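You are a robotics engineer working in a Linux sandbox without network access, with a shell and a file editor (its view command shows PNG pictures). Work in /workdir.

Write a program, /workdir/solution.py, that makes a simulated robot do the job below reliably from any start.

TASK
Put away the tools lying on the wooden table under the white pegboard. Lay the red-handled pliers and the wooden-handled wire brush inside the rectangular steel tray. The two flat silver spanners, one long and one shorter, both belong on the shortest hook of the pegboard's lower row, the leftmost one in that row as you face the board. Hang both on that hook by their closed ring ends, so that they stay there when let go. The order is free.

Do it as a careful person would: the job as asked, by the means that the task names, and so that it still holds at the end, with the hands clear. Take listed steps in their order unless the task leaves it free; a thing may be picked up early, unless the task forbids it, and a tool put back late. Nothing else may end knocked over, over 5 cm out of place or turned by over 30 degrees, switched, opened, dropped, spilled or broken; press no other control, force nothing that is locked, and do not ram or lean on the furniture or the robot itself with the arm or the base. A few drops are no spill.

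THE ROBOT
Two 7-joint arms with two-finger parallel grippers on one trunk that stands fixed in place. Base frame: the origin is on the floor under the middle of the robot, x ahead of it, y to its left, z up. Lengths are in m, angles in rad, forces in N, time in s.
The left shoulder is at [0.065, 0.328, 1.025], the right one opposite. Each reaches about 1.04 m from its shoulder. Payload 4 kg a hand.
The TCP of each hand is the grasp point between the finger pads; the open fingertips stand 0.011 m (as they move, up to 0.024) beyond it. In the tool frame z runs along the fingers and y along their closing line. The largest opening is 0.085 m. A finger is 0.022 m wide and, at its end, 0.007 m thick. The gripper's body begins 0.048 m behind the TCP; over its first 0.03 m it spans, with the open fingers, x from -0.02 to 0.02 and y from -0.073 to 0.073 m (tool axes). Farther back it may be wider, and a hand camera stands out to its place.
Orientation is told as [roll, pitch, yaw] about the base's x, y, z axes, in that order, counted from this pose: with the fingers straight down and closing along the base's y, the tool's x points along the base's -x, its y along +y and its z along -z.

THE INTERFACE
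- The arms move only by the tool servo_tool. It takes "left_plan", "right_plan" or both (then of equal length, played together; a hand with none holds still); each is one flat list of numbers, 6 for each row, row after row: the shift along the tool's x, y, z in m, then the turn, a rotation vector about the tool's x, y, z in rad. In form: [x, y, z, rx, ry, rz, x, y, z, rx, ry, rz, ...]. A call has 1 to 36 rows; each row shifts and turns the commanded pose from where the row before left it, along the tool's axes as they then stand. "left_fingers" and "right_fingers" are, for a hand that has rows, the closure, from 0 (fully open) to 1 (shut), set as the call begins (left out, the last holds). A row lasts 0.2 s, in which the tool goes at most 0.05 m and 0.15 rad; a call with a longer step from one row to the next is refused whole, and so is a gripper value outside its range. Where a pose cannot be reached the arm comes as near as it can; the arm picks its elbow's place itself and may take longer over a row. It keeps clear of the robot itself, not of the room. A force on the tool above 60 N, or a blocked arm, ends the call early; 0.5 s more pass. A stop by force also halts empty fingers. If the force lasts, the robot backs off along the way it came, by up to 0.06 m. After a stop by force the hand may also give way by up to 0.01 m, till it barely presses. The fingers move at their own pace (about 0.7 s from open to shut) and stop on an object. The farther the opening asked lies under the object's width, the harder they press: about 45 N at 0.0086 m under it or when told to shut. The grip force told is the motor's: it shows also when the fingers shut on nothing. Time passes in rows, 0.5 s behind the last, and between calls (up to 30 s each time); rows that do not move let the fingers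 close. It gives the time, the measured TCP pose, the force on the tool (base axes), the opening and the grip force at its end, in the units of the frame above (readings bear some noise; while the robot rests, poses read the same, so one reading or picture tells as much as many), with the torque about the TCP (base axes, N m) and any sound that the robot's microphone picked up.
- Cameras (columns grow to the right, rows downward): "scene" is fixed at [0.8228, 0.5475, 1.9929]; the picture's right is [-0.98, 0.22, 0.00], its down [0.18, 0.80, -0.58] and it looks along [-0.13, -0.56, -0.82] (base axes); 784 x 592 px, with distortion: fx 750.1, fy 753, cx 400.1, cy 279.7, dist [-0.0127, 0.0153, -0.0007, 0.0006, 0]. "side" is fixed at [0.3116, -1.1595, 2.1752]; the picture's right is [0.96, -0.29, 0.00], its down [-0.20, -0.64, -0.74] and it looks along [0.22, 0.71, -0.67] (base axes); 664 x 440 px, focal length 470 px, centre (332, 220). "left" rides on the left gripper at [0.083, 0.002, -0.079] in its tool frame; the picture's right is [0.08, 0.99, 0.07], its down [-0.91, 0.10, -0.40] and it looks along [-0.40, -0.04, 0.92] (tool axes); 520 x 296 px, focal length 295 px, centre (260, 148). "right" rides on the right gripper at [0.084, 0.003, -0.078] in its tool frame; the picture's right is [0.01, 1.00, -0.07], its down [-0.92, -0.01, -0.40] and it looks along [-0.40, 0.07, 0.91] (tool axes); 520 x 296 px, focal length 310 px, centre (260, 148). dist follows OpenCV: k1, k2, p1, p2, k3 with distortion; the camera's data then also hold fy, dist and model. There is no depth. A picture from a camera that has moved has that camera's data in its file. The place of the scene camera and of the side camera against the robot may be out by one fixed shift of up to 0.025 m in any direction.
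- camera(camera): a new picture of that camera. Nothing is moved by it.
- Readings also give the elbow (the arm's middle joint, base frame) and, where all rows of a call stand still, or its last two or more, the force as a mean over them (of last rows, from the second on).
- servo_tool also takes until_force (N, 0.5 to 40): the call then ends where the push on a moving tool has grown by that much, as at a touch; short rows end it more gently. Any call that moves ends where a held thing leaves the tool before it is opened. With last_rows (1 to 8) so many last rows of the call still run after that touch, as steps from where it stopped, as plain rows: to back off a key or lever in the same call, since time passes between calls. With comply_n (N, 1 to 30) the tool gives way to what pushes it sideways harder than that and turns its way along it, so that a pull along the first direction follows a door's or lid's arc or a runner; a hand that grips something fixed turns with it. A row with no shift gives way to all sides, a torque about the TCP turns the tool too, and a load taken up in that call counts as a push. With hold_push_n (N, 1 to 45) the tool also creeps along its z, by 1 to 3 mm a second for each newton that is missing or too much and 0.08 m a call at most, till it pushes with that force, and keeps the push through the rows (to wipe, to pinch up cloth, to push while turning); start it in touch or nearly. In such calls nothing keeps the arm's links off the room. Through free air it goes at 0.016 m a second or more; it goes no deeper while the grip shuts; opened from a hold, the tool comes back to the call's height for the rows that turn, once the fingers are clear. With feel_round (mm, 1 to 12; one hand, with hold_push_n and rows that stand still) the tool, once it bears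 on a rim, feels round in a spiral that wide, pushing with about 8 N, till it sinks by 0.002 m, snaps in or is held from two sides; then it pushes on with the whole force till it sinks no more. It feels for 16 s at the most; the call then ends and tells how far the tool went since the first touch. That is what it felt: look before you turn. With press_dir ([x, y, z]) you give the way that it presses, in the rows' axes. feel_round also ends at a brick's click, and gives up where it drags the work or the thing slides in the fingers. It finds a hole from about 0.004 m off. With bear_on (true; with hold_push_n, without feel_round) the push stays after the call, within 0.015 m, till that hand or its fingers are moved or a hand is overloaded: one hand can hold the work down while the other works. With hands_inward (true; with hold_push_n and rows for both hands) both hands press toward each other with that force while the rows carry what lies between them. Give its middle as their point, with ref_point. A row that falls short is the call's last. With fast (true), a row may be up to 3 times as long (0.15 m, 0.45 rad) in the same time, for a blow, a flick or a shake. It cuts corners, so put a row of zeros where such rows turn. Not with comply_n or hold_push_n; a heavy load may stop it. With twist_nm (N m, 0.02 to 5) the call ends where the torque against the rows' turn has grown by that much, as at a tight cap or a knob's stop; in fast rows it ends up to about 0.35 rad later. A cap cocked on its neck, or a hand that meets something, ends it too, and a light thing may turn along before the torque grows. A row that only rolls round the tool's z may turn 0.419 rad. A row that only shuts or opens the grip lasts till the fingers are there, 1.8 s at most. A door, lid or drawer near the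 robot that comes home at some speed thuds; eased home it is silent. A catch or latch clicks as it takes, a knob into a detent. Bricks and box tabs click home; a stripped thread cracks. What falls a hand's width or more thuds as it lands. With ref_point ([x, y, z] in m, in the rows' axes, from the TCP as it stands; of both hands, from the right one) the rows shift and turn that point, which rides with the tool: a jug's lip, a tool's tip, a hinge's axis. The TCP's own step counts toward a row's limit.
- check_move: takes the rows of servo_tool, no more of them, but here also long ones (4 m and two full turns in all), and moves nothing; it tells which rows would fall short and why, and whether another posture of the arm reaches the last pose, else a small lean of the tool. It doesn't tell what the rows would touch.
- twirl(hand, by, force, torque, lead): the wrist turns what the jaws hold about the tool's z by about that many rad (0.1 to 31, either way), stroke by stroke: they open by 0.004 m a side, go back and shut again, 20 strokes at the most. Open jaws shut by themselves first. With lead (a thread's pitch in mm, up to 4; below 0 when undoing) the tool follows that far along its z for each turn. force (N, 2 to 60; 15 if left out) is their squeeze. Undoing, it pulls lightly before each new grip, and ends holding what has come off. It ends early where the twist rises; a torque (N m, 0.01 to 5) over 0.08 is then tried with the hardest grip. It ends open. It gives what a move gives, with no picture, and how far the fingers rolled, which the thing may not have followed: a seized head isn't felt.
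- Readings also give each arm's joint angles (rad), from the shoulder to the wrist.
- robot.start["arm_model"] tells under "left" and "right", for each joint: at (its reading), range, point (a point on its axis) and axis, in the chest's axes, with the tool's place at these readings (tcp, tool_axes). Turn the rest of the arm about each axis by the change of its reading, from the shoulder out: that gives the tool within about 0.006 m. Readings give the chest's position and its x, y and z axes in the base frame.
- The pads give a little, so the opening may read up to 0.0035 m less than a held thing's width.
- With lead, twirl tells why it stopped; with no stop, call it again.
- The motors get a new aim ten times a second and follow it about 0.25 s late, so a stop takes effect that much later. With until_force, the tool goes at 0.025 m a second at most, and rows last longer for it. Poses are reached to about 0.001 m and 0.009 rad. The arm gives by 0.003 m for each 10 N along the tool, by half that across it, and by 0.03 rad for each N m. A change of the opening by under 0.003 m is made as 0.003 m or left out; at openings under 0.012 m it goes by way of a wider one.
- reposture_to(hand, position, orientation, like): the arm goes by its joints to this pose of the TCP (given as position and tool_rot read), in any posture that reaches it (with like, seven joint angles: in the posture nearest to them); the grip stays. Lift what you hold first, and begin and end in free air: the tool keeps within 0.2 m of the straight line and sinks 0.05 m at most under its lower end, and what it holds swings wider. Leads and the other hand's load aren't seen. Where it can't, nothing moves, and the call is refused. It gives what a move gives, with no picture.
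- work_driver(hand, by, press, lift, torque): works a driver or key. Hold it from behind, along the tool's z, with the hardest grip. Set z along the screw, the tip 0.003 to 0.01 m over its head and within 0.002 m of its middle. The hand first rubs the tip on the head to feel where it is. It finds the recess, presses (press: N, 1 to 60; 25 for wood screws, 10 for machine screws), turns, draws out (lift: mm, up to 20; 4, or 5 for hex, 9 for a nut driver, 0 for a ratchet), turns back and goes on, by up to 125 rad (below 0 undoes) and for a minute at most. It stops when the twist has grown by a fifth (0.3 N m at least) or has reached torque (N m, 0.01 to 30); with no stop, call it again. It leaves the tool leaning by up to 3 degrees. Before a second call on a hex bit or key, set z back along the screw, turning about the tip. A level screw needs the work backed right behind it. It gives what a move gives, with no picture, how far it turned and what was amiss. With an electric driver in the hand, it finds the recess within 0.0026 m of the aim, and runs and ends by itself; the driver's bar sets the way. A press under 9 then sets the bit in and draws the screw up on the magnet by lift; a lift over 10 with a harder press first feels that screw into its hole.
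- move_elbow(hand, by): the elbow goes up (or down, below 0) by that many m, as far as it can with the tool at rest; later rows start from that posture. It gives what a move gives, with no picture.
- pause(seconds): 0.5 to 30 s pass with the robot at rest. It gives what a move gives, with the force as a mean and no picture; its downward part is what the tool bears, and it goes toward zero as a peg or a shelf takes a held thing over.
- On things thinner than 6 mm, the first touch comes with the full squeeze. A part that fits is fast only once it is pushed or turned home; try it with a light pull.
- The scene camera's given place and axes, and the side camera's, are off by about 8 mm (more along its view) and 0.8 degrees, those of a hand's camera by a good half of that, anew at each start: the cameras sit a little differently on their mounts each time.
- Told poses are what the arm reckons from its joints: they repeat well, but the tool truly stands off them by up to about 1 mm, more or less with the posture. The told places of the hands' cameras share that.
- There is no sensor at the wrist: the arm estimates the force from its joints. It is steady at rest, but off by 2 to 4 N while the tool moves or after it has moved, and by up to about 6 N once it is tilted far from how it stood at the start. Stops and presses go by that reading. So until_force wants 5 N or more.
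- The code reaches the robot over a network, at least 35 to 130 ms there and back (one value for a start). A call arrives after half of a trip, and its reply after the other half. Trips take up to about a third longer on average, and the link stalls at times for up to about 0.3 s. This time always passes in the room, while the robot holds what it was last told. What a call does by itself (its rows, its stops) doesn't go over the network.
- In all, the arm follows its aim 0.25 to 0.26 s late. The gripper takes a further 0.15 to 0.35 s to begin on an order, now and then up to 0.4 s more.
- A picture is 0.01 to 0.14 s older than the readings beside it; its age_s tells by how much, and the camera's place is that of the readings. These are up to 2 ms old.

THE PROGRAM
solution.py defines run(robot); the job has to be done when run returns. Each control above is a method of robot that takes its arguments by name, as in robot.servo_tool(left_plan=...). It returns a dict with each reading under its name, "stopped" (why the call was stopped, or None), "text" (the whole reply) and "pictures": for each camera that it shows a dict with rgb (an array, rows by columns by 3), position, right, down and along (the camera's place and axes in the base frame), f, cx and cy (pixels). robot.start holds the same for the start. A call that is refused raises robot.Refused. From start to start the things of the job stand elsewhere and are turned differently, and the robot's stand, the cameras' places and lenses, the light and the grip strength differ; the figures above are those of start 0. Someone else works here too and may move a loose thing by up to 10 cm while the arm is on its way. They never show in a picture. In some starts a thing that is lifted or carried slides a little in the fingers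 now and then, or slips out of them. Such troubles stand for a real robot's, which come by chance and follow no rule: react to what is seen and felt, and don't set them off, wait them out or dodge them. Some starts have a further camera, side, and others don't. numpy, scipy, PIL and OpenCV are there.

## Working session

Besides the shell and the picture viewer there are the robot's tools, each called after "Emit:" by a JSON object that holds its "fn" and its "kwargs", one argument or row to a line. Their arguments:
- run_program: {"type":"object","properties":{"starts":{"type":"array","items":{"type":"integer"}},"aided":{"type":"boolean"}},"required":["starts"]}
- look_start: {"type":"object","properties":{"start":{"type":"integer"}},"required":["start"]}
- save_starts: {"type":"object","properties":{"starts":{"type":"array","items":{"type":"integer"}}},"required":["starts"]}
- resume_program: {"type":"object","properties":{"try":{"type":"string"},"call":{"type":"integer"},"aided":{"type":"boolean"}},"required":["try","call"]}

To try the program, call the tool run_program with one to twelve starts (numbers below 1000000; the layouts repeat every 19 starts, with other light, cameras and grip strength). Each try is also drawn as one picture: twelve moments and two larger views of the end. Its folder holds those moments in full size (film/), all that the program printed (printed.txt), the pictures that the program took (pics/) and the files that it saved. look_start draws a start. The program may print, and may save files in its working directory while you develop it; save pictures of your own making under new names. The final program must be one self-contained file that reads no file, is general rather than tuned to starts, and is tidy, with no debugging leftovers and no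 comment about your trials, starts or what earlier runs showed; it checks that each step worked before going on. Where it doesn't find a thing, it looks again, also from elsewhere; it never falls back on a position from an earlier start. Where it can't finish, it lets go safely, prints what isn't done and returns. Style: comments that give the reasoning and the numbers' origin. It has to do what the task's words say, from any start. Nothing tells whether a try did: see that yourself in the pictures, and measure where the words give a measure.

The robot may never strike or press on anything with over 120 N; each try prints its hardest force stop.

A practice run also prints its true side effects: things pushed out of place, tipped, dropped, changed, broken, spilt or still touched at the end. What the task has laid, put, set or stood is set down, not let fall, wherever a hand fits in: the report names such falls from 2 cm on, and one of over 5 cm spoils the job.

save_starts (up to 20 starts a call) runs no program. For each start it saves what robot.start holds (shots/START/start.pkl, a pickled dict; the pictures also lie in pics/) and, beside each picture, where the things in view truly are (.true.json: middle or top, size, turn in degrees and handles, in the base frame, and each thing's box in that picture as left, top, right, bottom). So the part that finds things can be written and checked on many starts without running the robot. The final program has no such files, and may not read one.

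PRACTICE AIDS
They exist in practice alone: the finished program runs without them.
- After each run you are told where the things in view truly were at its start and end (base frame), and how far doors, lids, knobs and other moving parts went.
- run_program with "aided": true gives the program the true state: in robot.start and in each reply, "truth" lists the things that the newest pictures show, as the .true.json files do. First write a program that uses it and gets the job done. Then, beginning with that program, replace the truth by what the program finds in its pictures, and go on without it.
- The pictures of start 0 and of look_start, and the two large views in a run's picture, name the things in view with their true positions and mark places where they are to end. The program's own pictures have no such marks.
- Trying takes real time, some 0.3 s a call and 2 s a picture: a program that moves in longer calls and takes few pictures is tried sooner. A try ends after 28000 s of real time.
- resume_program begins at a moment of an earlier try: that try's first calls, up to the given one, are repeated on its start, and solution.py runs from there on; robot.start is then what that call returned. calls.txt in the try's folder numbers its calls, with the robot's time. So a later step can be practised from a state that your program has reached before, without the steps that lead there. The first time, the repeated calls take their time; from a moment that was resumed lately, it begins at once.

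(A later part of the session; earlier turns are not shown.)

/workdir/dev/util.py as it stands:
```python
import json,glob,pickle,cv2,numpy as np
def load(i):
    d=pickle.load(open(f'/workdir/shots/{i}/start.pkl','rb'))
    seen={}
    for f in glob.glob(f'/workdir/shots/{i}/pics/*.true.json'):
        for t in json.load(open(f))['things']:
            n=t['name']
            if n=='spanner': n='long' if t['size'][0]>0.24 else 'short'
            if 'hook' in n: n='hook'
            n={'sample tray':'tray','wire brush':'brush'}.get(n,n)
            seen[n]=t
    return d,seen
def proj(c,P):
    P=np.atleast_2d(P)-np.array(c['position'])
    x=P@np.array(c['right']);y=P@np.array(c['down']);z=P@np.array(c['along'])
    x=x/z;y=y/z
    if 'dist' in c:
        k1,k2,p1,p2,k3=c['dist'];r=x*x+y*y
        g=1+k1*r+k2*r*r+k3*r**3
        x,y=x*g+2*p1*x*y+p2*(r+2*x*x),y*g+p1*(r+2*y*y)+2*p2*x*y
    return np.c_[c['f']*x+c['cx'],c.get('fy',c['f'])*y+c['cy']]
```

View /workdir/dev/a.png

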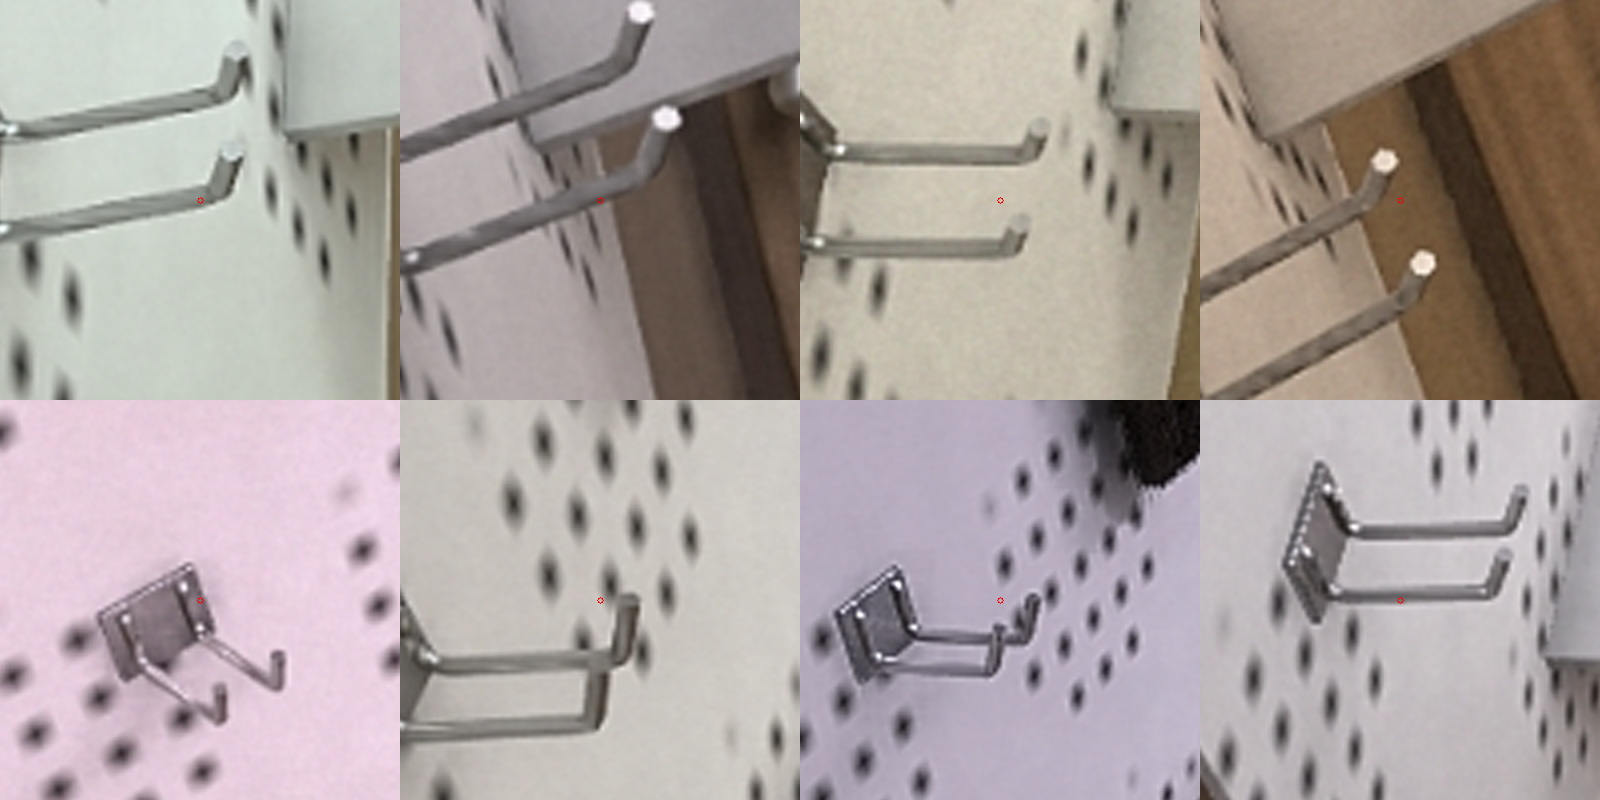

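Emit:
{"fn": "look_start", "kwargs": {
  "start": 11
}}

```text
t: 0.0
left_position: [0.3738, 0.3351, 1.1295]
left_tool_rot: [0.0, -0.002, 0.0]
left_contact_force: [0.0, 0.0, 0.0]
left_torque: [0.0, 0.0, 0.0]
left_width: 0.0853
left_finger_force: 0.1
left_joint angles: [1.904, -0.581, 1.161, 1.62, 0.538, 1.747, 2.435]
left_elbow: [0.1431, 0.5402, 1.38]
right_position: [0.3729, -0.3353, 1.1292]
right_tool_rot: [0.002, 0.004, -0.003]
right_contact_force: [0.0, 0.0, 0.0]
right_torque: [0.0, 0.0, 0.0]
right_width: 0.0853
right_finger_force: 0.0
right_joint angles: [2.04, -0.735, 1.049, 1.618, 0.649, 1.876, 2.234]
right_elbow: [0.1939, -0.5741, 1.3411]
chest position: [-0.0, -0.0001, 1.0248]
chest axes: [[1.0, 0.0, 0.0], [0.0, 1.0, 0.0], [0.0, 0.0, 1.0]]
pictures: runs/002_start11/pics/000_scene.png, runs/002_start11/pics/000_right.png, runs/002_start11/pics/000_left.png, runs/002_start11/pics/000_side.png
```

View /workdir/runs/002_start11/pics/000_scene.png

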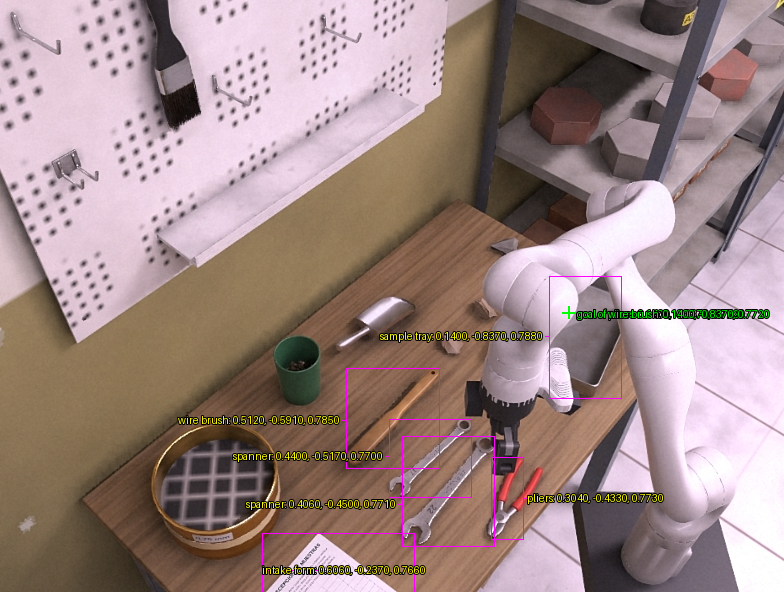

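```bash
cd /workdir/dev; python3 -c "
from util import *
ims=[]
for i in range(12):
    d,t=load(i)
    ims+= [d['pictures'][k]['rgb'][...,::-1] for k in ('right','left')]
cv2.imwrite('a.png',np.vstack([np.hstack(ims[k:k+4]) for k in range(0,24,4)]))
# things in the board frame
for i in range(19):
    d,t=load(i)
    h=np.array(t['hook']['top']);a=np.radians(t['hook']['yaw']+90)
    n=np.array([np.cos(a),np.sin(a),0]);l=np.array([-np.sin(a),np.cos(a),0])
    f=lambda p:np.round([(np.array(p)-h)@n,(np.array(p)-h)@l],2).tolist()
    print(i,'yaw',t['hook']['yaw']+90,'robot',f([0,0,0]),'dL %.3f dR %.3f'%(np.linalg.norm(h-[0.065,0.328,1.025]),np.linalg.norm(h-[0.065,-0.328,1.025])),'hz %.3f'%(h[2]-t['tray']['foot_top_z'][0]),*[(k,f(t[k]['centre'])) for k in ('tray','pliers','brush','long','short')])
for i in range(19):
    d,t=load(i)
    print(i,*['%s L%.2f R%.2f'%(k,np.linalg.norm(np.array(t[k]['centre'][:2])-[0.06,0.33]),np.linalg.norm(np.array(t[k]['centre'][:2])-[0.06,-0.33])) for k in ('tray','pliers','brush','long','short')],sep=' | ')
"
```

```text
0 yaw -1.0 robot [-1.02, -0.28] dL 1.042 dR 1.193 hz 0.662 ('tray', [-0.45, -0.74]) ('pliers', [-0.58, -0.39]) ('brush', [-0.32, -0.23]) ('long', [-0.51, -0.25]) ('short', [-0.31, -0.45])
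1 yaw 39.0 robot [-0.93, 0.1] dL 0.842 dR 1.173 hz 0.662 ('tray', [-0.43, -0.76]) ('pliers', [-0.5, -0.49]) ('brush', [-0.3, -0.38]) ('long', [-0.51, -0.28]) ('short', [-0.38, -0.34])
2 yaw 47.0 robot [-1.1, -0.14] dL 0.907 dR 1.417 hz 0.663 ('tray', [-0.46, -0.77]) ('pliers', [-0.54, -0.3]) ('brush', [-0.34, -0.54]) ('long', [-0.44, -0.12]) ('short', [-0.37, -0.35])
3 yaw 5.0 robot [-1.03, -0.22] dL 1.020 dR 1.200 hz 0.662 ('tray', [-0.39, -0.74]) ('pliers', [-0.56, -0.23]) ('brush', [-0.27, -0.34]) ('long', [-0.43, -0.25]) ('short', [-0.35, -0.24])
4 yaw 40.0 robot [-0.94, 0.07] dL 0.835 dR 1.193 hz 0.662 ('tray', [-0.51, -0.75]) ('pliers', [-0.54, -0.49]) ('brush', [-0.29, -0.38]) ('long', [-0.46, -0.3]) ('short', [-0.37, -0.36])
5 yaw 43.0 robot [-1.04, -0.02] dL 0.885 dR 1.316 hz 0.662 ('tray', [-0.45, -0.75]) ('pliers', [-0.51, -0.44]) ('brush', [-0.3, -0.39]) ('long', [-0.41, -0.21]) ('short', [-0.41, -0.37])
6 yaw 43.0 robot [-1.13, -0.33] dL 0.953 dR 1.495 hz 0.662 ('tray', [-0.42, -0.74]) ('pliers', [-0.51, -0.2]) ('brush', [-0.29, -0.26]) ('long', [-0.42, -0.25]) ('short', [-0.35, -0.28])
7 yaw 3.0 robot [-1.03, -0.22] dL 1.039 dR 1.199 hz 0.662 ('tray', [-0.47, -0.79]) ('pliers', [-0.53, -0.44]) ('brush', [-0.3, -0.34]) ('long', [-0.53, -0.25]) ('short', [-0.41, -0.28])
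8 yaw 45.0 robot [-1.09, -0.21] dL 0.907 dR 1.424 hz 0.662 ('tray', [-0.44, -0.76]) ('pliers', [-0.53, -0.43]) ('brush', [-0.3, -0.25]) ('long', [-0.45, -0.29]) ('short', [-0.39, -0.32])
9 yaw 7.0 robot [-1.04, -0.31] dL 1.019 dR 1.269 hz 0.662 ('tray', [-0.4, -0.73]) ('pliers', [-0.51, -0.48]) ('brush', [-0.3, -0.44]) ('long', [-0.51, -0.22]) ('short', [-0.38, -0.35])
10 yaw 38.0 robot [-0.97, 0.02] dL 0.856 dR 1.222 hz 0.662 ('tray', [-0.41, -0.76]) ('pliers', [-0.55, -0.44]) ('brush', [-0.3, -0.36]) ('long', [-0.47, -0.3]) ('short', [-0.4, -0.31])
11 yaw -41.0 robot [-1.06, -0.21] dL 1.289 dR 0.979 hz 0.662 ('tray', [-0.4, -0.75]) ('pliers', [-0.54, -0.33]) ('brush', [-0.28, -0.32]) ('long', [-0.45, -0.28]) ('short', [-0.38, -0.31])
12 yaw 39.0 robot [-0.95, 0.05] dL 0.844 dR 1.203 hz 0.662 ('tray', [-0.46, -0.75]) ('pliers', [-0.49, -0.52]) ('brush', [-0.33, -0.42]) ('long', [-0.53, -0.23]) ('short', [-0.38, -0.33])
13 yaw 1.0 robot [-1.01, -0.27] dL 1.024 dR 1.195 hz 0.662 ('tray', [-0.41, -0.73]) ('pliers', [-0.54, -0.36]) ('brush', [-0.3, -0.38]) ('long', [-0.48, -0.31]) ('short', [-0.37, -0.43])
14 yaw 6.0 robot [-1.04, -0.11] dL 1.039 dR 1.168 hz 0.662 ('tray', [-0.47, -0.76]) ('pliers', [-0.58, -0.43]) ('brush', [-0.39, -0.52]) ('long', [-0.49, -0.25]) ('short', [-0.39, -0.31])
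15 yaw 42.0 robot [-0.99, 0.02] dL 0.859 dR 1.259 hz 0.662 ('tray', [-0.38, -0.72]) ('pliers', [-0.55, -0.3]) ('brush', [-0.26, -0.32]) ('long', [-0.41, -0.23]) ('short', [-0.33, -0.32])
16 yaw 38.0 robot [-0.93, 0.08] dL 0.841 dR 1.176 hz 0.662 ('tray', [-0.44, -0.71]) ('pliers', [-0.52, -0.49]) ('brush', [-0.3, -0.39]) ('long', [-0.56, -0.22]) ('short', [-0.38, -0.37])
17 yaw 7.0 robot [-1.04, -0.34] dL 1.022 dR 1.287 hz 0.662 ('tray', [-0.46, -0.78]) ('pliers', [-0.53, -0.37]) ('brush', [-0.28, -0.33]) ('long', [-0.43, -0.24]) ('short', [-0.36, -0.28])
18 yaw 4.0 robot [-1.03, -0.34] dL 1.016 dR 1.253 hz 0.662 ('tray', [-0.43, -0.7]) ('pliers', [-0.52, -0.49]) ('brush', [-0.29, -0.35]) ('long', [-0.45, -0.28]) ('short', [-0.36, -0.45])
0 | tray L0.94 R0.52 | pliers L0.59 R0.43 | brush L0.71 R0.73 | long L0.55 R0.57 | short L0.83 R0.66
1 | tray L1.11 R0.87 | pliers L0.82 R0.66 | brush L0.79 R0.81 | long L0.62 R0.58 | short L0.72 R0.72
2 | tray L0.88 R0.91 | pliers L0.44 R0.77 | brush L0.75 R0.97 | long L0.41 R0.91 | short L0.59 R0.93
3 | tray L1.01 R0.63 | pliers L0.51 R0.55 | brush L0.80 R0.75 | long L0.62 R0.65 | short L0.69 R0.72
4 | tray L1.04 R0.79 | pliers L0.79 R0.63 | brush L0.77 R0.84 | long L0.62 R0.65 | short L0.72 R0.76
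5 | tray L0.99 R0.89 | pliers L0.68 R0.73 | brush L0.74 R0.93 | long L0.53 R0.82 | short L0.67 R0.82
6 | tray L0.75 R0.90 | pliers L0.35 R0.89 | brush L0.58 R1.08 | long L0.46 R0.96 | short L0.53 R1.01
7 | tray L1.02 R0.57 | pliers L0.69 R0.48 | brush L0.80 R0.72 | long L0.55 R0.55 | short L0.67 R0.64
8 | tray L0.84 R0.89 | pliers L0.50 R0.76 | brush L0.57 R1.01 | long L0.45 R0.85 | short L0.52 R0.90
9 | tray L0.91 R0.63 | pliers L0.65 R0.53 | brush L0.78 R0.75 | long L0.49 R0.67 | short L0.67 R0.70
10 | tray L1.05 R0.87 | pliers L0.71 R0.60 | brush L0.73 R0.83 | long L0.60 R0.66 | short L0.65 R0.73
11 | tray L1.17 R0.51 | pliers L0.80 R0.26 | brush L1.03 R0.52 | long L0.85 R0.37 | short L0.93 R0.42
12 | tray L1.05 R0.83 | pliers L0.81 R0.68 | brush L0.77 R0.80 | long L0.53 R0.58 | short L0.68 R0.73
13 | tray L0.95 R0.56 | pliers L0.59 R0.49 | brush L0.78 R0.69 | long L0.60 R0.56 | short L0.76 R0.62
14 | tray L1.08 R0.63 | pliers L0.74 R0.43 | brush L0.92 R0.63 | long L0.65 R0.56 | short L0.76 R0.64
15 | tray L1.01 R0.91 | pliers L0.56 R0.62 | brush L0.72 R0.91 | long L0.56 R0.76 | short L0.68 R0.84
16 | tray L1.04 R0.81 | pliers L0.81 R0.63 | brush L0.79 R0.80 | long L0.53 R0.53 | short L0.74 R0.73
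17 | tray L0.90 R0.57 | pliers L0.53 R0.58 | brush L0.73 R0.82 | long L0.55 R0.73 | short L0.64 R0.77
18 | tray L0.86 R0.56 | pliers L0.64 R0.50 | brush L0.74 R0.77 | long L0.56 R0.67 | short L0.73 R0.67
```

View /workdir/dev/a.png

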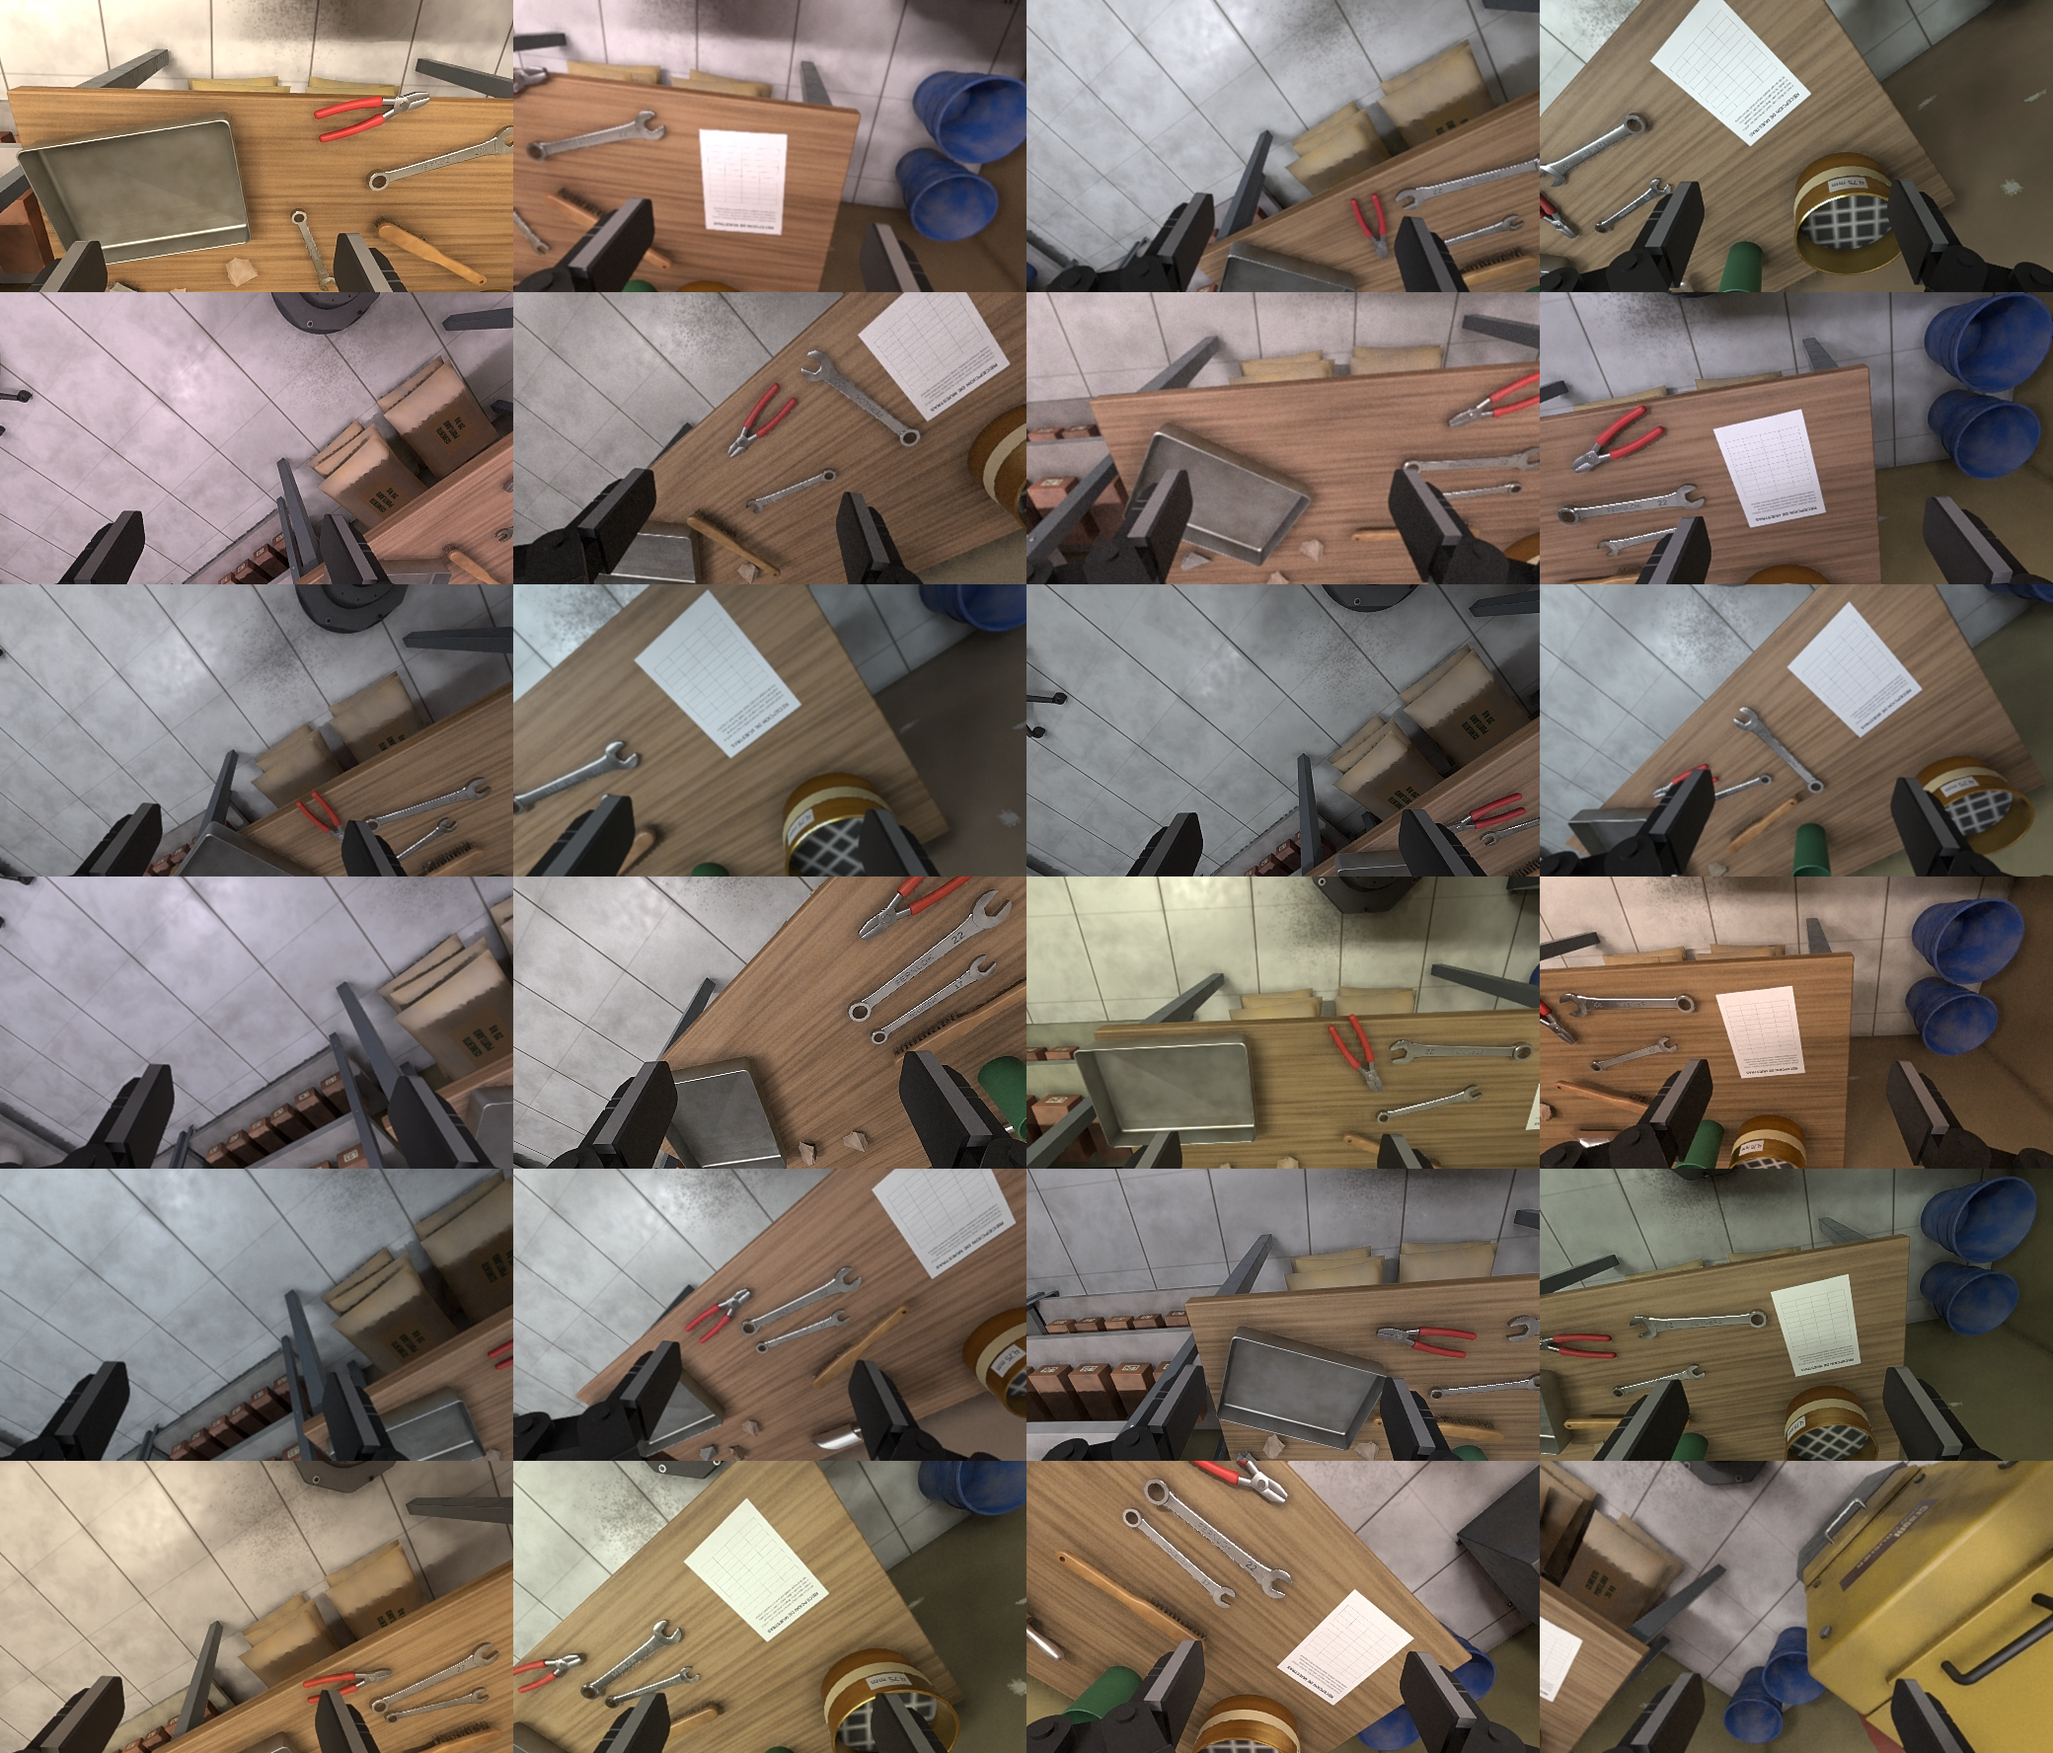

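```bash
cd /workdir/dev; cat > base0.py <<'E'
import time, pickle
import numpy as np, cv2
from scipy.spatial.transform import Rotation as Rot
R0=np.diag([-1.,1,-1])
UP=np.array([0,0,1.])
def unit(v): return np.asarray(v,float)/np.linalg.norm(v)
def rotv(v): return Rot.from_rotvec(v).as_matrix()
def from_rpy(a): return Rot.from_euler('xyz',a).as_matrix()@R0
def to_rpy(R):
    import warnings
    with warnings.catch_warnings():
        warnings.simplefilter('ignore')
        return Rot.from_matrix(R@R0).as_euler('xyz')
def axes(z,x):
    z=unit(z);x=unit(x-z*(z@x));return np.c_[x,np.cross(z,x),z]
class Kin:
    def __init__(s,start,h):
        m=start['arm_model'][h];c=np.array(start['chest position'])
        s.q0=np.array(m['at']);s.lim=np.array(m['range']);s.pt=np.array(m['point'])+c
        s.ax=np.array([unit(a) for a in m['axis']]);s.tcp=np.array(m['tcp'])+c;s.R=np.array(m['tool_axes']).T
    def fk(s,q):
        R=np.eye(3);t=np.zeros(3);P=[];A=[]
        for i in range(7):
            P.append(R@s.pt[i]+t);A.append(R@s.ax[i])
            Ri=rotv(s.ax[i]*(q[i]-s.q0[i]))
            t=t+R@(s.pt[i]-Ri@s.pt[i]);R=R@Ri
        return R@s.tcp+t,R@s.R,np.array(P),np.array(A)
    def ik(s,p,R,q):
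        q=np.array(q,float)
        for k in range(100):
            pp,RR,P,A=s.fk(q)
            e=np.r_[p-pp,0.3*Rot.from_matrix(R@RR.T).as_rotvec()]
            if np.linalg.norm(e)<1e-4: return q
            J=np.r_[np.cross(A,pp-P).T,0.3*A.T]
            d=J.T@np.linalg.solve(J@J.T+1e-4*np.eye(6),e)
            q=np.clip(q+d*min(1,0.3/np.abs(d).max()),s.lim[:,0],s.lim[:,1])
        return None
class Bot:
    def __init__(s,robot):
        s.r=robot;s.last=robot.start;s.log=[]
    def pose(s,h): return np.array(s.last[h+'_position']),from_rpy(s.last[h+'_tool_rot'])
    def q(s,h): return np.array(s.last[h+'_joint angles'])
    def move(s,h,p,R,step=0.04,turn=0.12,grip=None,still=0,**kw):
        p0,Ra=s.pose(h);w=Rot.from_matrix(Ra.T@R).as_rotvec()
        n=int(max(1,np.ceil(np.linalg.norm(p-p0)/step),np.ceil(np.linalg.norm(w)/turn)))
        rows=[np.r_[(Ra@rotv(w*k/n)).T@(p-p0)/n,w/n] for k in range(n)]+[np.zeros(6)]*still
        if grip is not None: kw[h+'_fingers']=grip
        for k in range(0,len(rows),36):
            s.last=s.r.servo_tool(**{h+'_plan':np.ravel(rows[k:k+36]).tolist()},**kw)
            if s.last['stopped']: break
        s.tell(h,p,R)
        return s.last
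    def tell(s,h,p,R):
        p1,R1=s.pose(h)
        print('t %.1f'%s.last['t'],h,'p',p1,'err',np.round((p1-p)*1000,1),np.round(Rot.from_matrix(R1@R.T).as_rotvec(),3),'q',s.q(h),'F',s.last[h+'_contact_force'],'w',s.last[h+'_width'],s.last['stopped'])
    def repost(s,h,p,R,like=None):
        kw={} if like is None else {'like':list(map(float,like))}
        s.last=s.r.reposture_to(hand=h,position=list(map(float,p)),orientation=to_rpy(R).tolist(),**kw)
        s.tell(h,p,R)
    def pic(s,h,tag=''):
        r=s.r.camera(camera=h);c=dict(r['pictures'][h]);c['tag']=tag;c['cam']=h
        c['read']={k:v for k,v in s.last.items() if k not in('pictures','text')}
        c['truth']=r.get('truth')
        s.log.append(c);s.rep=r;return c
    def save(s): pickle.dump(s.log,open('log.pkl','wb'))
def truth(l):
    o={}
    for t in l:
        n=t['name']
        if n=='spanner': n='long' if t['size'][0]>0.24 else 'short'
        if 'hook' in n: n='hook'
        o[{'sample tray':'tray','wire brush':'brush'}.get(n,n)]=t
    return o
E
cat > e1.py <<'E'
def run(robot):
    b=Bot(robot);T=truth(robot.start['truth']);print(T.keys())
    H=np.array(T['hook']['top']);a=np.radians(T['hook']['yaw']+90);n=np.array([np.cos(a),np.sin(a),0]);l=np.cross(UP,n)
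    h='left';K=Kin(robot.start,h)
    p,R=b.pose(h)
    t0=time.time();r=b.move(h,p+[0,0,0.05],R);print(time.time()-t0,r['text'],r.keys(),r['pictures'].keys())
    t0=time.time();b.pic(h);print(time.time()-t0,b.rep['text'],b.rep.keys())
    print(robot.check_move(left_plan=[-0.3,0,0,0,0,0,-0.3,0,0,0,0,0]))
    print(robot.check_move(left_plan=[0,0,0,0,0,1.5,0,0,0,0,0,1.5]))
    print(robot.check_move(left_plan=[0,0,0.01,0,0,0]))
    c=robot.start['pictures'][h];p,R=np.array(robot.start[h+'_position']),from_rpy(robot.start[h+'_tool_rot'])
    ct=R.T@(c['position']-p);CR=R.T@np.c_[c['right'],c['down'],c['along']]
    def view(dist,az,el,roll=0):
        d=np.cos(el)*(np.cos(az)*n+np.sin(az)*l)+np.sin(el)*UP
        C=axes(d,np.cross(d,UP))@rotv([0,0,roll]);R=C@CR.T
        R=Rot.from_matrix(R).as_matrix()
        return H+0.02*n-d*dist-R@ct,R
    p,R=view(0.45,0,-0.1)
    q=K.ik(p,R,[1.0,-0.5,1.0,1.6,0.5,0.5,-1]);print(q)
    b.repost(h,p,R,q);print(b.last['text'])
    b.pic(h)
    for v in [(0.35,0,-0.1),(0.25,0,-0.1),(0.2,0,-0.1),(0.2,0.5,-0.1),(0.2,0.9,-0.1),(0.22,0.4,-0.2),(0.2,-0.5,-0.1),(0.2,-0.9,-0.1),(0.2,-0.5,-0.6),(0.2,0,-0.8),(0.2,0.5,-0.6),(0.22,0,-0.3,0.7),(0.22,0,-0.3,-0.7),(0.2,0,0.3)]:
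        b.move(h,*view(*v),still=2);b.pic(h,str(v))
    b.move(h,*view(0.25,0,-0.1))
    for g in (0.25,0.5,0.75,1):
        b.move(h,*view(0.25,0,-0.1),grip=g,still=5);b.pic(h,'g%.2f'%g)
    b.save()
E
cat base0.py e1.py > ../solution.py
```

```text
(no output)
```

Emit:
{"fn": "run_program", "kwargs": {
  "starts": [1],
  "aided": true
}}

```text
start 1: the program crashed; ended at 1 s after 6 calls; force stops 0; side effects: none; picture: runs/003_start1/film.png
truly, at the start (base frame, m): pliers middle [0.703, -0.184, 0.773], turned 26.0 degrees; sample tray middle [0.928, -0.356, 0.788], turned 78.0 degrees; wire brush middle [0.791, 0.027, 0.785], turned 129.0 degrees; spanner middle [0.563, -0.033, 0.771], turned -60.0 degrees; bottom left pegboard hook top [0.783, 0.508, 1.427], turned -51.0 degrees; spanner middle [0.699, 0.002, 0.77], turned 126.0 degrees; intake form middle [0.429, 0.24, 0.766], its own corners [[0.302, 0.223, 0.766], [0.403, 0.114, 0.766], [0.557, 0.257, 0.766], [0.456, 0.365, 0.766]], 100% lying open
truly, at the end (base frame, m): pliers middle [0.703, -0.184, 0.773], turned 26.0 degrees; sample tray middle [0.928, -0.356, 0.788], turned 78.0 degrees; wire brush middle [0.791, 0.027, 0.785], turned 129.0 degrees; spanner middle [0.563, -0.033, 0.771], turned -60.0 degrees; bottom left pegboard hook top [0.783, 0.508, 1.427], turned -51.0 degrees; spanner middle [0.699, 0.002, 0.77], turned 126.0 degrees; intake form middle [0.429, 0.24, 0.766], its own corners [[0.302, 0.223, 0.766], [0.403, 0.114, 0.766], [0.557, 0.257, 0.766], [0.456, 0.365, 0.766]], 100% lying open
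766], [0.557, 0.257, 0.766], [0.456, 0.365, 0.766]], 'top_z': 0.767, 'own_corners': [[0.302, 0.223, 0.766], [0.403, 0.114, 0.766], [0.557, 0.257, 0.766], [0.456, 0.365, 0.766]], 'lies_open': 1.0}], 'pictures': {}}
{'stopped': None, 'text': 'every row is in reach', 'every row is in reach': '', 'truth': [{'name': 'pliers', 'centre': [0.703, -0.184, 0.773], 'size': [0.173, 0.04, 0.016], 'yaw': 26.0, 'tilt': 1, 'foot_top_z': [0.764, 0.782], 'handles': [[0.663, -0.194, 0.772]]}, {'name': 'sample tray', 'centre': [0.928, -0.356, 0.788], 'size': [0.3, 0.22, 0.045], 'yaw': 78.0, 'tilt': 0, 'foot_top_z': [0.765, 0.81]}, {'name': 'wire brush', 'centre': [0.791, 0.027, 0.785], 'size': [0.266, 0.03, 0.04], 'yaw': 129.0, 'tilt': 0, 'foot_top_z': [0.765, 0.806], 'handles': [[0.839, -0.032, 0.798]]}, {'name': 'spanner', 'centre': [0.563, -0.033, 0.771], 'size': [0.264, 0.051, 0.014], 'yaw': -60.0, 'tilt': 1, 'foot_top_z': [0.763, 0.78], 'handles': [[0.562, -0.034, 0.771]]}, {'name': 'bottom left pegboard hook', 'top': [0.783, 0.508, 1.427], 'size': [0.006, 0.025], 'yaw': -51.0}, {'name': 'spanner', 'centre': [0.699, 0.002, 0.77], 'size': [0.215, 0.039, 0.011], 'yaw': 126.0, 'tilt': 1, 'foot_top_z': [0.763, 0.777], 'handles': [[0.699, 0.003, 0.77]]}, {'name': 'intake form', 'centre': [0.429, 0.24, 0.766], 'corners': [[0.302, 0.223, 0.766], [0.403, 0.114, 0.766], [0.557, 0.257, 0.766], [0.456, 0.365, 0.766]], 'top_z': 0.767, 'own_corners': [[0.302, 0.223, 0.766], [0.403, 0.114, 0.766], [0.557, 0.257, 0.766], [0.456, 0.365, 0.766]], 'lies_open': 1.0}], 'pictures': {}}
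[-0.14821737  0.19784354 -0.94502783  1.90448394  2.14289033  1.73453133
 -1.99144885]
Traceback (most recent call last):
  File "solution.py", line 93, in run
    b.repost(h,p,R,q);print(b.last['text'])
    ~~~~~~~~^^^^^^^^^
  File "solution.py", line 58, in repost
    s.last=s.r.reposture_to(hand=h,position=list(map(float,p)),orientation=to_rpy(R).tolist(),**kw)
           ~~~~~~~~~~~~~~~~^^^^^^^^^^^^^^^^^^^^^^^^^^^^^^^^^^^^^^^^^^^^^^^^^^^^^^^^^^^^^^^^^^^^^^^^
Refused: it found no way there; nothing moved
```

```bash
cd /workdir; ls runs/003_start1 runs/003_start1/pics; cut -c1-600 runs/003_start1/printed.txt | sed "s/'truth'.*//" | head -70; cut -c1-200 runs/003_start1/calls.txt
```

```text
runs/003_start1:
calls.txt
film
film.png
pics
printed.txt
solution.py

runs/003_start1/pics:
000_left.json
000_left.png
000_right.json
000_right.png
000_scene.json
000_scene.png
000_side.json
000_side.png
002_left.json
002_left.png
dict_keys(['pliers', 'tray', 'brush', 'long', 'hook', 'short', 'intake form'])
t 1.0 left p [0.3741 0.3353 1.1792] err [ 0.4 -0.4  0. ] [ 0.    -0.002  0.   ] q [ 1.929 -0.536  1.154  1.454  0.515  1.88   2.477] F [0.0, 2.0, 0.0] w 0.0851 None
1.0671658515930176 t: 1.0
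left_position: [0.3741, 0.3353, 1.1792]
left_tool_rot: [0.0, -0.002, 0.002]
left_contact_force: [0.0, 2.0, 0.0]
left_torque: [-0.21, 0.12, 0.04]
left_width: 0.0851
left_finger_force: 0.0
left_joint angles: [1.929, -0.536, 1.154, 1.454, 0.515, 1.88, 2.477]
left_elbow: [0.1421, 0.524, 1.3889]
right_position: [0.3741, -0.335, 1.1298]
right_tool_rot: [0.0, -0.002, 0.0]
right_contact_force: [0.0, -0.2, 0.1]
right_torque: [0.05, 0.02, 0.02]
right_width: 0.0851
right_finger_force: 0.0
right_joint angles: [2.04, -0.733, 1.045, 1.618, 0.654, 1.874, 2.236]
right_elbow: [0.193, -0.574, 1.341]
left joints allow a turn about the tool's z of: [0.873, -6.109]
chest position: [0.0, 0.0, 1.0248]
chest axes: [[1.0, 0.0, 0.0], [0.0, 1.0, -0.0001], [0.0, 0.0001, 1.0]] dict_keys(['stopped', 'text', 't', 'left_position', 'left_tool_rot', 'left_contact_force', 'left_torque', 'left_width', 'left_finger_force', 'left_joint angles', 'left_elbow', 'right_position', 'right_tool_rot', 'right_contact_force', 'right_torque', 'right_width', 'right_finger_force', 'right_joint angles', 'right_elbow', "left joints allow a turn about the tool's z of", 'chest position', 'chest axes', 
0.5038321018218994 taken dict_keys(['stopped', 'text', 'taken', 
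{'stopped': None, 'text': 'left hand would fall short: row 1, 2 (row 1: joint 6, 7 at its end (1 is at the shoulder); short by 0.058 m and 0.0 rad; no clear posture reaches the last pose from here)', 'left hand would fall short': 'row 1, 2 (row 1: joint 6, 7 at its end (1 is at the shoulder); short by 0.058 m and 0.0 rad; no clear posture reaches the last pose from here)', 
{'stopped': None, 'text': 'left hand would fall short: row 1, 2 (row 1: joint 6, 7 at its end (1 is at the shoulder); short by 0.002 m and 0.628 rad; another posture of the arm reaches the last pose)', 'left hand would fall short': 'row 1, 2 (row 1: joint 6, 7 at its end (1 is at the shoulder); short by 0.002 m and 0.628 rad; another posture of the arm reaches the last pose)', 
{'stopped': None, 'text': 'every row is in reach', 'every row is in reach': '', 
[-0.14821737  0.19784354 -0.94502783  1.90448394  2.14289033  1.73453133
 -1.99144885]
Traceback (most recent call last):
  File "solution.py", line 93, in run
    b.repost(h,p,R,q);print(b.last['text'])
    ~~~~~~~~^^^^^^^^^
  File "solution.py", line 58, in repost
    s.last=s.r.reposture_to(hand=h,position=list(map(float,p)),orientation=to_rpy(R).tolist(),**kw)
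           ~~~~~~~~~~~~~~~~^^^^^^^^^^^^^^^^^^^^^^^^^^^^^^^^^^^^^^^^^^^^^^^^^^^^^^^^^^^^^^^^^^^^^^^^
Refused: it found no way there; nothing moved
1 1.0 s servo_tool
2 1.0 s camera
3 1.1 s check_move
4 1.2 s check_move
5 1.2 s check_move
```

```bash
cd /workdir/dev; cat >> base0.py <<'E'
def jmove(b,K,h,q,n=1):
    q0=b.q(h);q=np.array(q,float)
    for k in range(1,n+1):
        qq=q0+(q-q0)*k/n;p,R,_,_=K.fk(qq)
        print('  want',np.round(qq,3))
        try: b.repost(h,p,Rot.from_matrix(R).as_matrix(),qq)
        except b.r.Refused as e: print('REFUSED',e)
E
cat > e2.py <<'E'
def run(robot):
    b=Bot(robot);h='left';K=Kin(robot.start,h)
    p,R=b.pose(h)
    q=b.q(h)
    # same pose, other elbow
    qq=K.ik(p,R,[2.7,-0.2,0.2,1.6,0.1,1.6,1.6]);print(qq)
    jmove(b,K,h,qq)
    b.move(h,p,R,still=10)
    b.move(h,p+[0.1,0,0],R,still=2)
    b.move(h,p,R,still=2)
    jmove(b,K,h,[2.6,0.0,-0.5,1.6,0,1.55,1.57])
    jmove(b,K,h,[0.5,0.0,-2.6,1.6,0,1.55,1.57])
    jmove(b,K,h,[0.4,0.4,-2.7,1.2,0,1.55,1.57])
    p,R=b.pose(h)
    b.move(h,p,R,still=10)
    b.move(h,p+[0,0,-0.15],R,still=2)
    b.move(h,p+[0.1,-0.1,-0.15],R,still=2)
    b.move(h,p+[0.0,-0.3,-0.15],R,still=2)
    b.move(h,p+[0.0,0.1,-0.15],R,still=2)
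    b.move(h,p,R,still=2)
    q=b.q(h);q[6]-=3.5
    jmove(b,K,h,q)
    q[5]-=1.8
    jmove(b,K,h,q)
    q[6]=-3.03
    jmove(b,K,h,q)
    q[2]=-3.04;q[6]=-1.5
    jmove(b,K,h,q)
    q[4]=2.5;q[6]=1
    jmove(b,K,h,q)
E
cat base0.py e2.py > ../solution.py; python3 -c "
from base0 import *
from util import load
d,t=load(1);K=Kin(d,'left')
for q in ([2.6,0.0,-0.5,1.6,0,1.55,1.57],[0.4,0.4,-2.7,1.2,0,1.55,1.57],[0.4,0.4,-2.7,1.2,0,-0.25,-1.9],[0,0,0,0,0,0,0]):
    p,R,P,A=K.fk(q);print(p.round(3),R.round(2).T.tolist())
print(P.round(4),A.round(3))
K=Kin(d,'right');p,R,P,A=K.fk(q);print(p.round(4),R.round(3).T.tolist(),P.round(4),A.round(3))
d,t=load(7);K=Kin(d,'right');p,R,P,A=K.fk(q);print(p.round(4),R.round(3).T.tolist(),P.round(4),A.round(3))
"
```

```text
[-0.246  0.32   1.127] [[-0.04, 1.0, 0.0], [1.0, 0.04, 0.01], [0.01, 0.0, -1.0]]
[-0.23   0.288  1.401] [[-0.01, 0.99, 0.17], [0.73, 0.12, -0.68], [-0.69, 0.11, -0.72]]
[-0.188  0.208  1.877] [[-0.26, -0.91, -0.33], [0.79, -0.4, 0.46], [-0.55, -0.14, 0.82]]
[0.06  0.328 2.069] [[-1.0, 0.0, 0.0], [-0.0, -1.0, 0.0], [0.0, 0.0, 1.0]]
[[0.06   0.3299 0.8964]
 [0.06   0.3353 1.0248]
 [0.06   0.3417 1.2352]
 [0.06   0.3352 1.4456]
 [0.06   0.3288 1.654 ]
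 [0.06   0.3287 1.7599]
 [0.06   0.3285 1.9274]] [[ 0.  0. -1.]
 [-0.  1.  0.]
 [-0.  0.  1.]
 [-0.  1. -0.]
 [ 0. -0.  1.]
 [ 0.  1. -0.]
 [ 0.  0.  1.]]
[ 0.06   -0.3288  2.0693] [[-1.0, 0.0, -0.0], [-0.0, -1.0, 0.0], [-0.0, 0.0, 1.0]] [[ 0.06   -0.3301  0.8964]
 [ 0.06   -0.3355  1.0248]
 [ 0.0599 -0.3418  1.2352]
 [ 0.06   -0.3354  1.4456]
 [ 0.0601 -0.3291  1.6539]
 [ 0.06   -0.3289  1.7598]
 [ 0.06   -0.3287  1.9272]] [[ 0.  0.  1.]
 [ 0.  1.  0.]
 [ 0. -0. -1.]
 [ 0.  1. -0.]
 [ 0. -0. -1.]
 [-0.  1. -0.]
 [ 0. -0. -1.]]
[ 0.0601 -0.3287  2.0694] [[-1.0, 0.0, -0.0], [-0.0, -1.0, 0.0], [-0.0, 0.0, 1.0]] [[ 0.0601 -0.3301  0.8964]
 [ 0.0601 -0.3355  1.0248]
 [ 0.0601 -0.3418  1.2351]
 [ 0.0601 -0.3354  1.4456]
 [ 0.0601 -0.329   1.6539]
 [ 0.0601 -0.3289  1.7599]
 [ 0.0601 -0.3287  1.9273]] [[ 0.  0.  1.]
 [ 0.  1.  0.]
 [ 0. -0. -1.]
 [-0.  1. -0.]
 [ 0. -0. -1.]
 [ 0.  1. -0.]
 [ 0. -0. -1.]]
```

Emit:
{"fn": "run_program", "kwargs": {
  "starts": [0],
  "aided": true
}}

```text
start 0: the program ran to its end; ended at 65 s after 18 calls; force stops 0; side effects: none; picture: runs/004_start0/film.png
truly, at the start (base frame, m): pliers middle [0.437, -0.12, 0.769], turned 107.0 degrees; sample tray middle [0.558, -0.471, 0.783], turned 99.0 degrees; wire brush middle [0.699, 0.032, 0.781], turned -120.0 degrees; spanner middle [0.513, 0.017, 0.767], turned 108.0 degrees; bottom left pegboard hook top [1.025, 0.258, 1.423], turned -91.0 degrees; spanner middle [0.707, -0.185, 0.765], turned 23.0 degrees; intake form middle [0.582, 0.281, 0.761], its own corners [[0.473, 0.351, 0.761], [0.48, 0.203, 0.761], [0.69, 0.212, 0.761], [0.683, 0.36, 0.761]], 100% lying open
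truly, at the end (base frame, m): pliers middle [0.437, -0.12, 0.769], turned 107.0 degrees; sample tray middle [0.558, -0.471, 0.783], turned 99.0 degrees; wire brush middle [0.699, 0.032, 0.781], turned -120.0 degrees; spanner middle [0.513, 0.017, 0.767], turned 108.0 degrees; bottom left pegboard hook top [1.025, 0.258, 1.423], turned -91.0 degrees; spanner middle [0.707, -0.185, 0.765], turned 23.0 degrees
0.1 -0.3  0.1] [-0.002 -0.003  0.001] q [ 1.04  -0.024 -2.046  1.588 -0.021  1.553  1.583] F [0.3, -1.7, -0.5] w 0.0853 None
  want [ 0.4   0.4  -2.7   1.2   0.    1.55  1.57]
t 20.2 left p [-0.2303  0.2873  1.4013] err [-0.2 -0.2  0.6] [ 0.002 -0.001  0.001] q [ 0.429  0.403 -2.695  1.197  0.019  1.552  1.552] F [-0.9, 1.1, 0.0] w 0.0853 None
t 23.0 left p [-0.2305  0.2874  1.401 ] err [-0.2  0.1 -0.3] [0. 0. 0.] q [ 0.429  0.401 -2.693  1.197  0.019  1.552  1.552] F [-0.8, 1.0, 0.0] w 0.0853 None
t 24.8 left p [-0.2304  0.2867  1.2514] err [-0.1 -0.6  0.1] [0. 0. 0.] q [ 0.375  0.588 -2.721  1.799  0.072  1.126  1.559] F [-1.6, 2.2, 1.3] w 0.0853 None
t 26.6 left p [-0.1303  0.1873  1.2506] err [ 0.   0.  -0.7] [0. 0. 0.] q [ 0.412  0.815 -2.538  1.721  0.178  1.375  1.726] F [-0.5, 3.3, 2.2] w 0.0853 None
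t 27.7 left p [-0.1615  0.1247  1.2517] err [ 68.8 137.4   0.4] [ 0.    -0.002 -0.   ] q [ 0.576  0.775 -2.33   1.613  0.232  1.358  1.812] F [-1.0, 1.1, 0.4] w 0.0853 None
t 30.1 left p [-0.2301  0.3876  1.25  ] err [ 0.2  0.3 -1.3] [-0.003  0.005 -0.003] q [ 0.288  0.557 -3.06   1.84   0.079  1.08   1.285] F [-0.8, 0.6, 0.7] w 0.0853 None
t 32.0 left p [-0.2304  0.2877  1.4017] err [-0.1  0.4  0.4] [-0.002  0.002  0.005] q [ 0.44   0.403 -2.698  1.196  0.033  1.55   1.539] F [-1.3, 2.3, 0.6] w 0.0853 None
  want [ 0.44   0.403 -2.698  1.196  0.033  1.55  -1.961]
t 42.8 left p [-0.2306  0.2874  1.4015] err [0.2 0.  0.1] [ 0.004  0.    -0.002] q [ 3.960e-01  3.960e-01 -2.700e+00  1.196e+00 -2.000e-03  1.552e+00
 -1.934e+00] F [-1.5, 0.7, 2.1] w 0.0853 None
  want [ 0.44   0.403 -2.698  1.196  0.033 -0.25  -1.961]
t 48.7 left p [-0.1877  0.2174  1.8796] err [ 0.5 -0.1  0.3] [-0.002 -0.004 -0.003] q [ 0.442  0.405 -2.697  1.192  0.038 -0.243 -1.965] F [-3.3, 3.9, -0.1] w 0.0853 None
  want [ 0.44   0.403 -2.698  1.196  0.033 -0.25  -3.03 ]
t 52.2 left p [-0.1881  0.2172  1.8798] err [ 0.1 -0.3  0.5] [-0.002 -0.003  0.001] q [ 0.49   0.41  -2.691  1.192 -0.047 -0.246 -2.909] F [-2.4, 5.4, 0.6] w 0.0853 None
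  want [ 0.44   0.403 -3.04   1.196  0.033 -0.25  -1.5  ]
t 57.3 left p [-0.1486  0.3974  1.8965] err [ 0.3 -0.1 -0.4] [-0.003 -0.001  0.001] q [ 0.461  0.405 -3.035  1.197  0.009 -0.251 -1.459] F [-1.5, 3.1, 1.1] w 0.0853 None
  want [ 0.44   0.403 -3.04   1.196  2.5   -0.25   1.   ]
t 65.3 left p [-0.224   0.474   1.8002] err [ 0.  -0.2  0.1] [-0.003  0.     0.001] q [ 0.405  0.403 -3.047  1.192  2.436 -0.267  1.045] F [-1.9, 3.6, 2.5] w 0.0853 None
```

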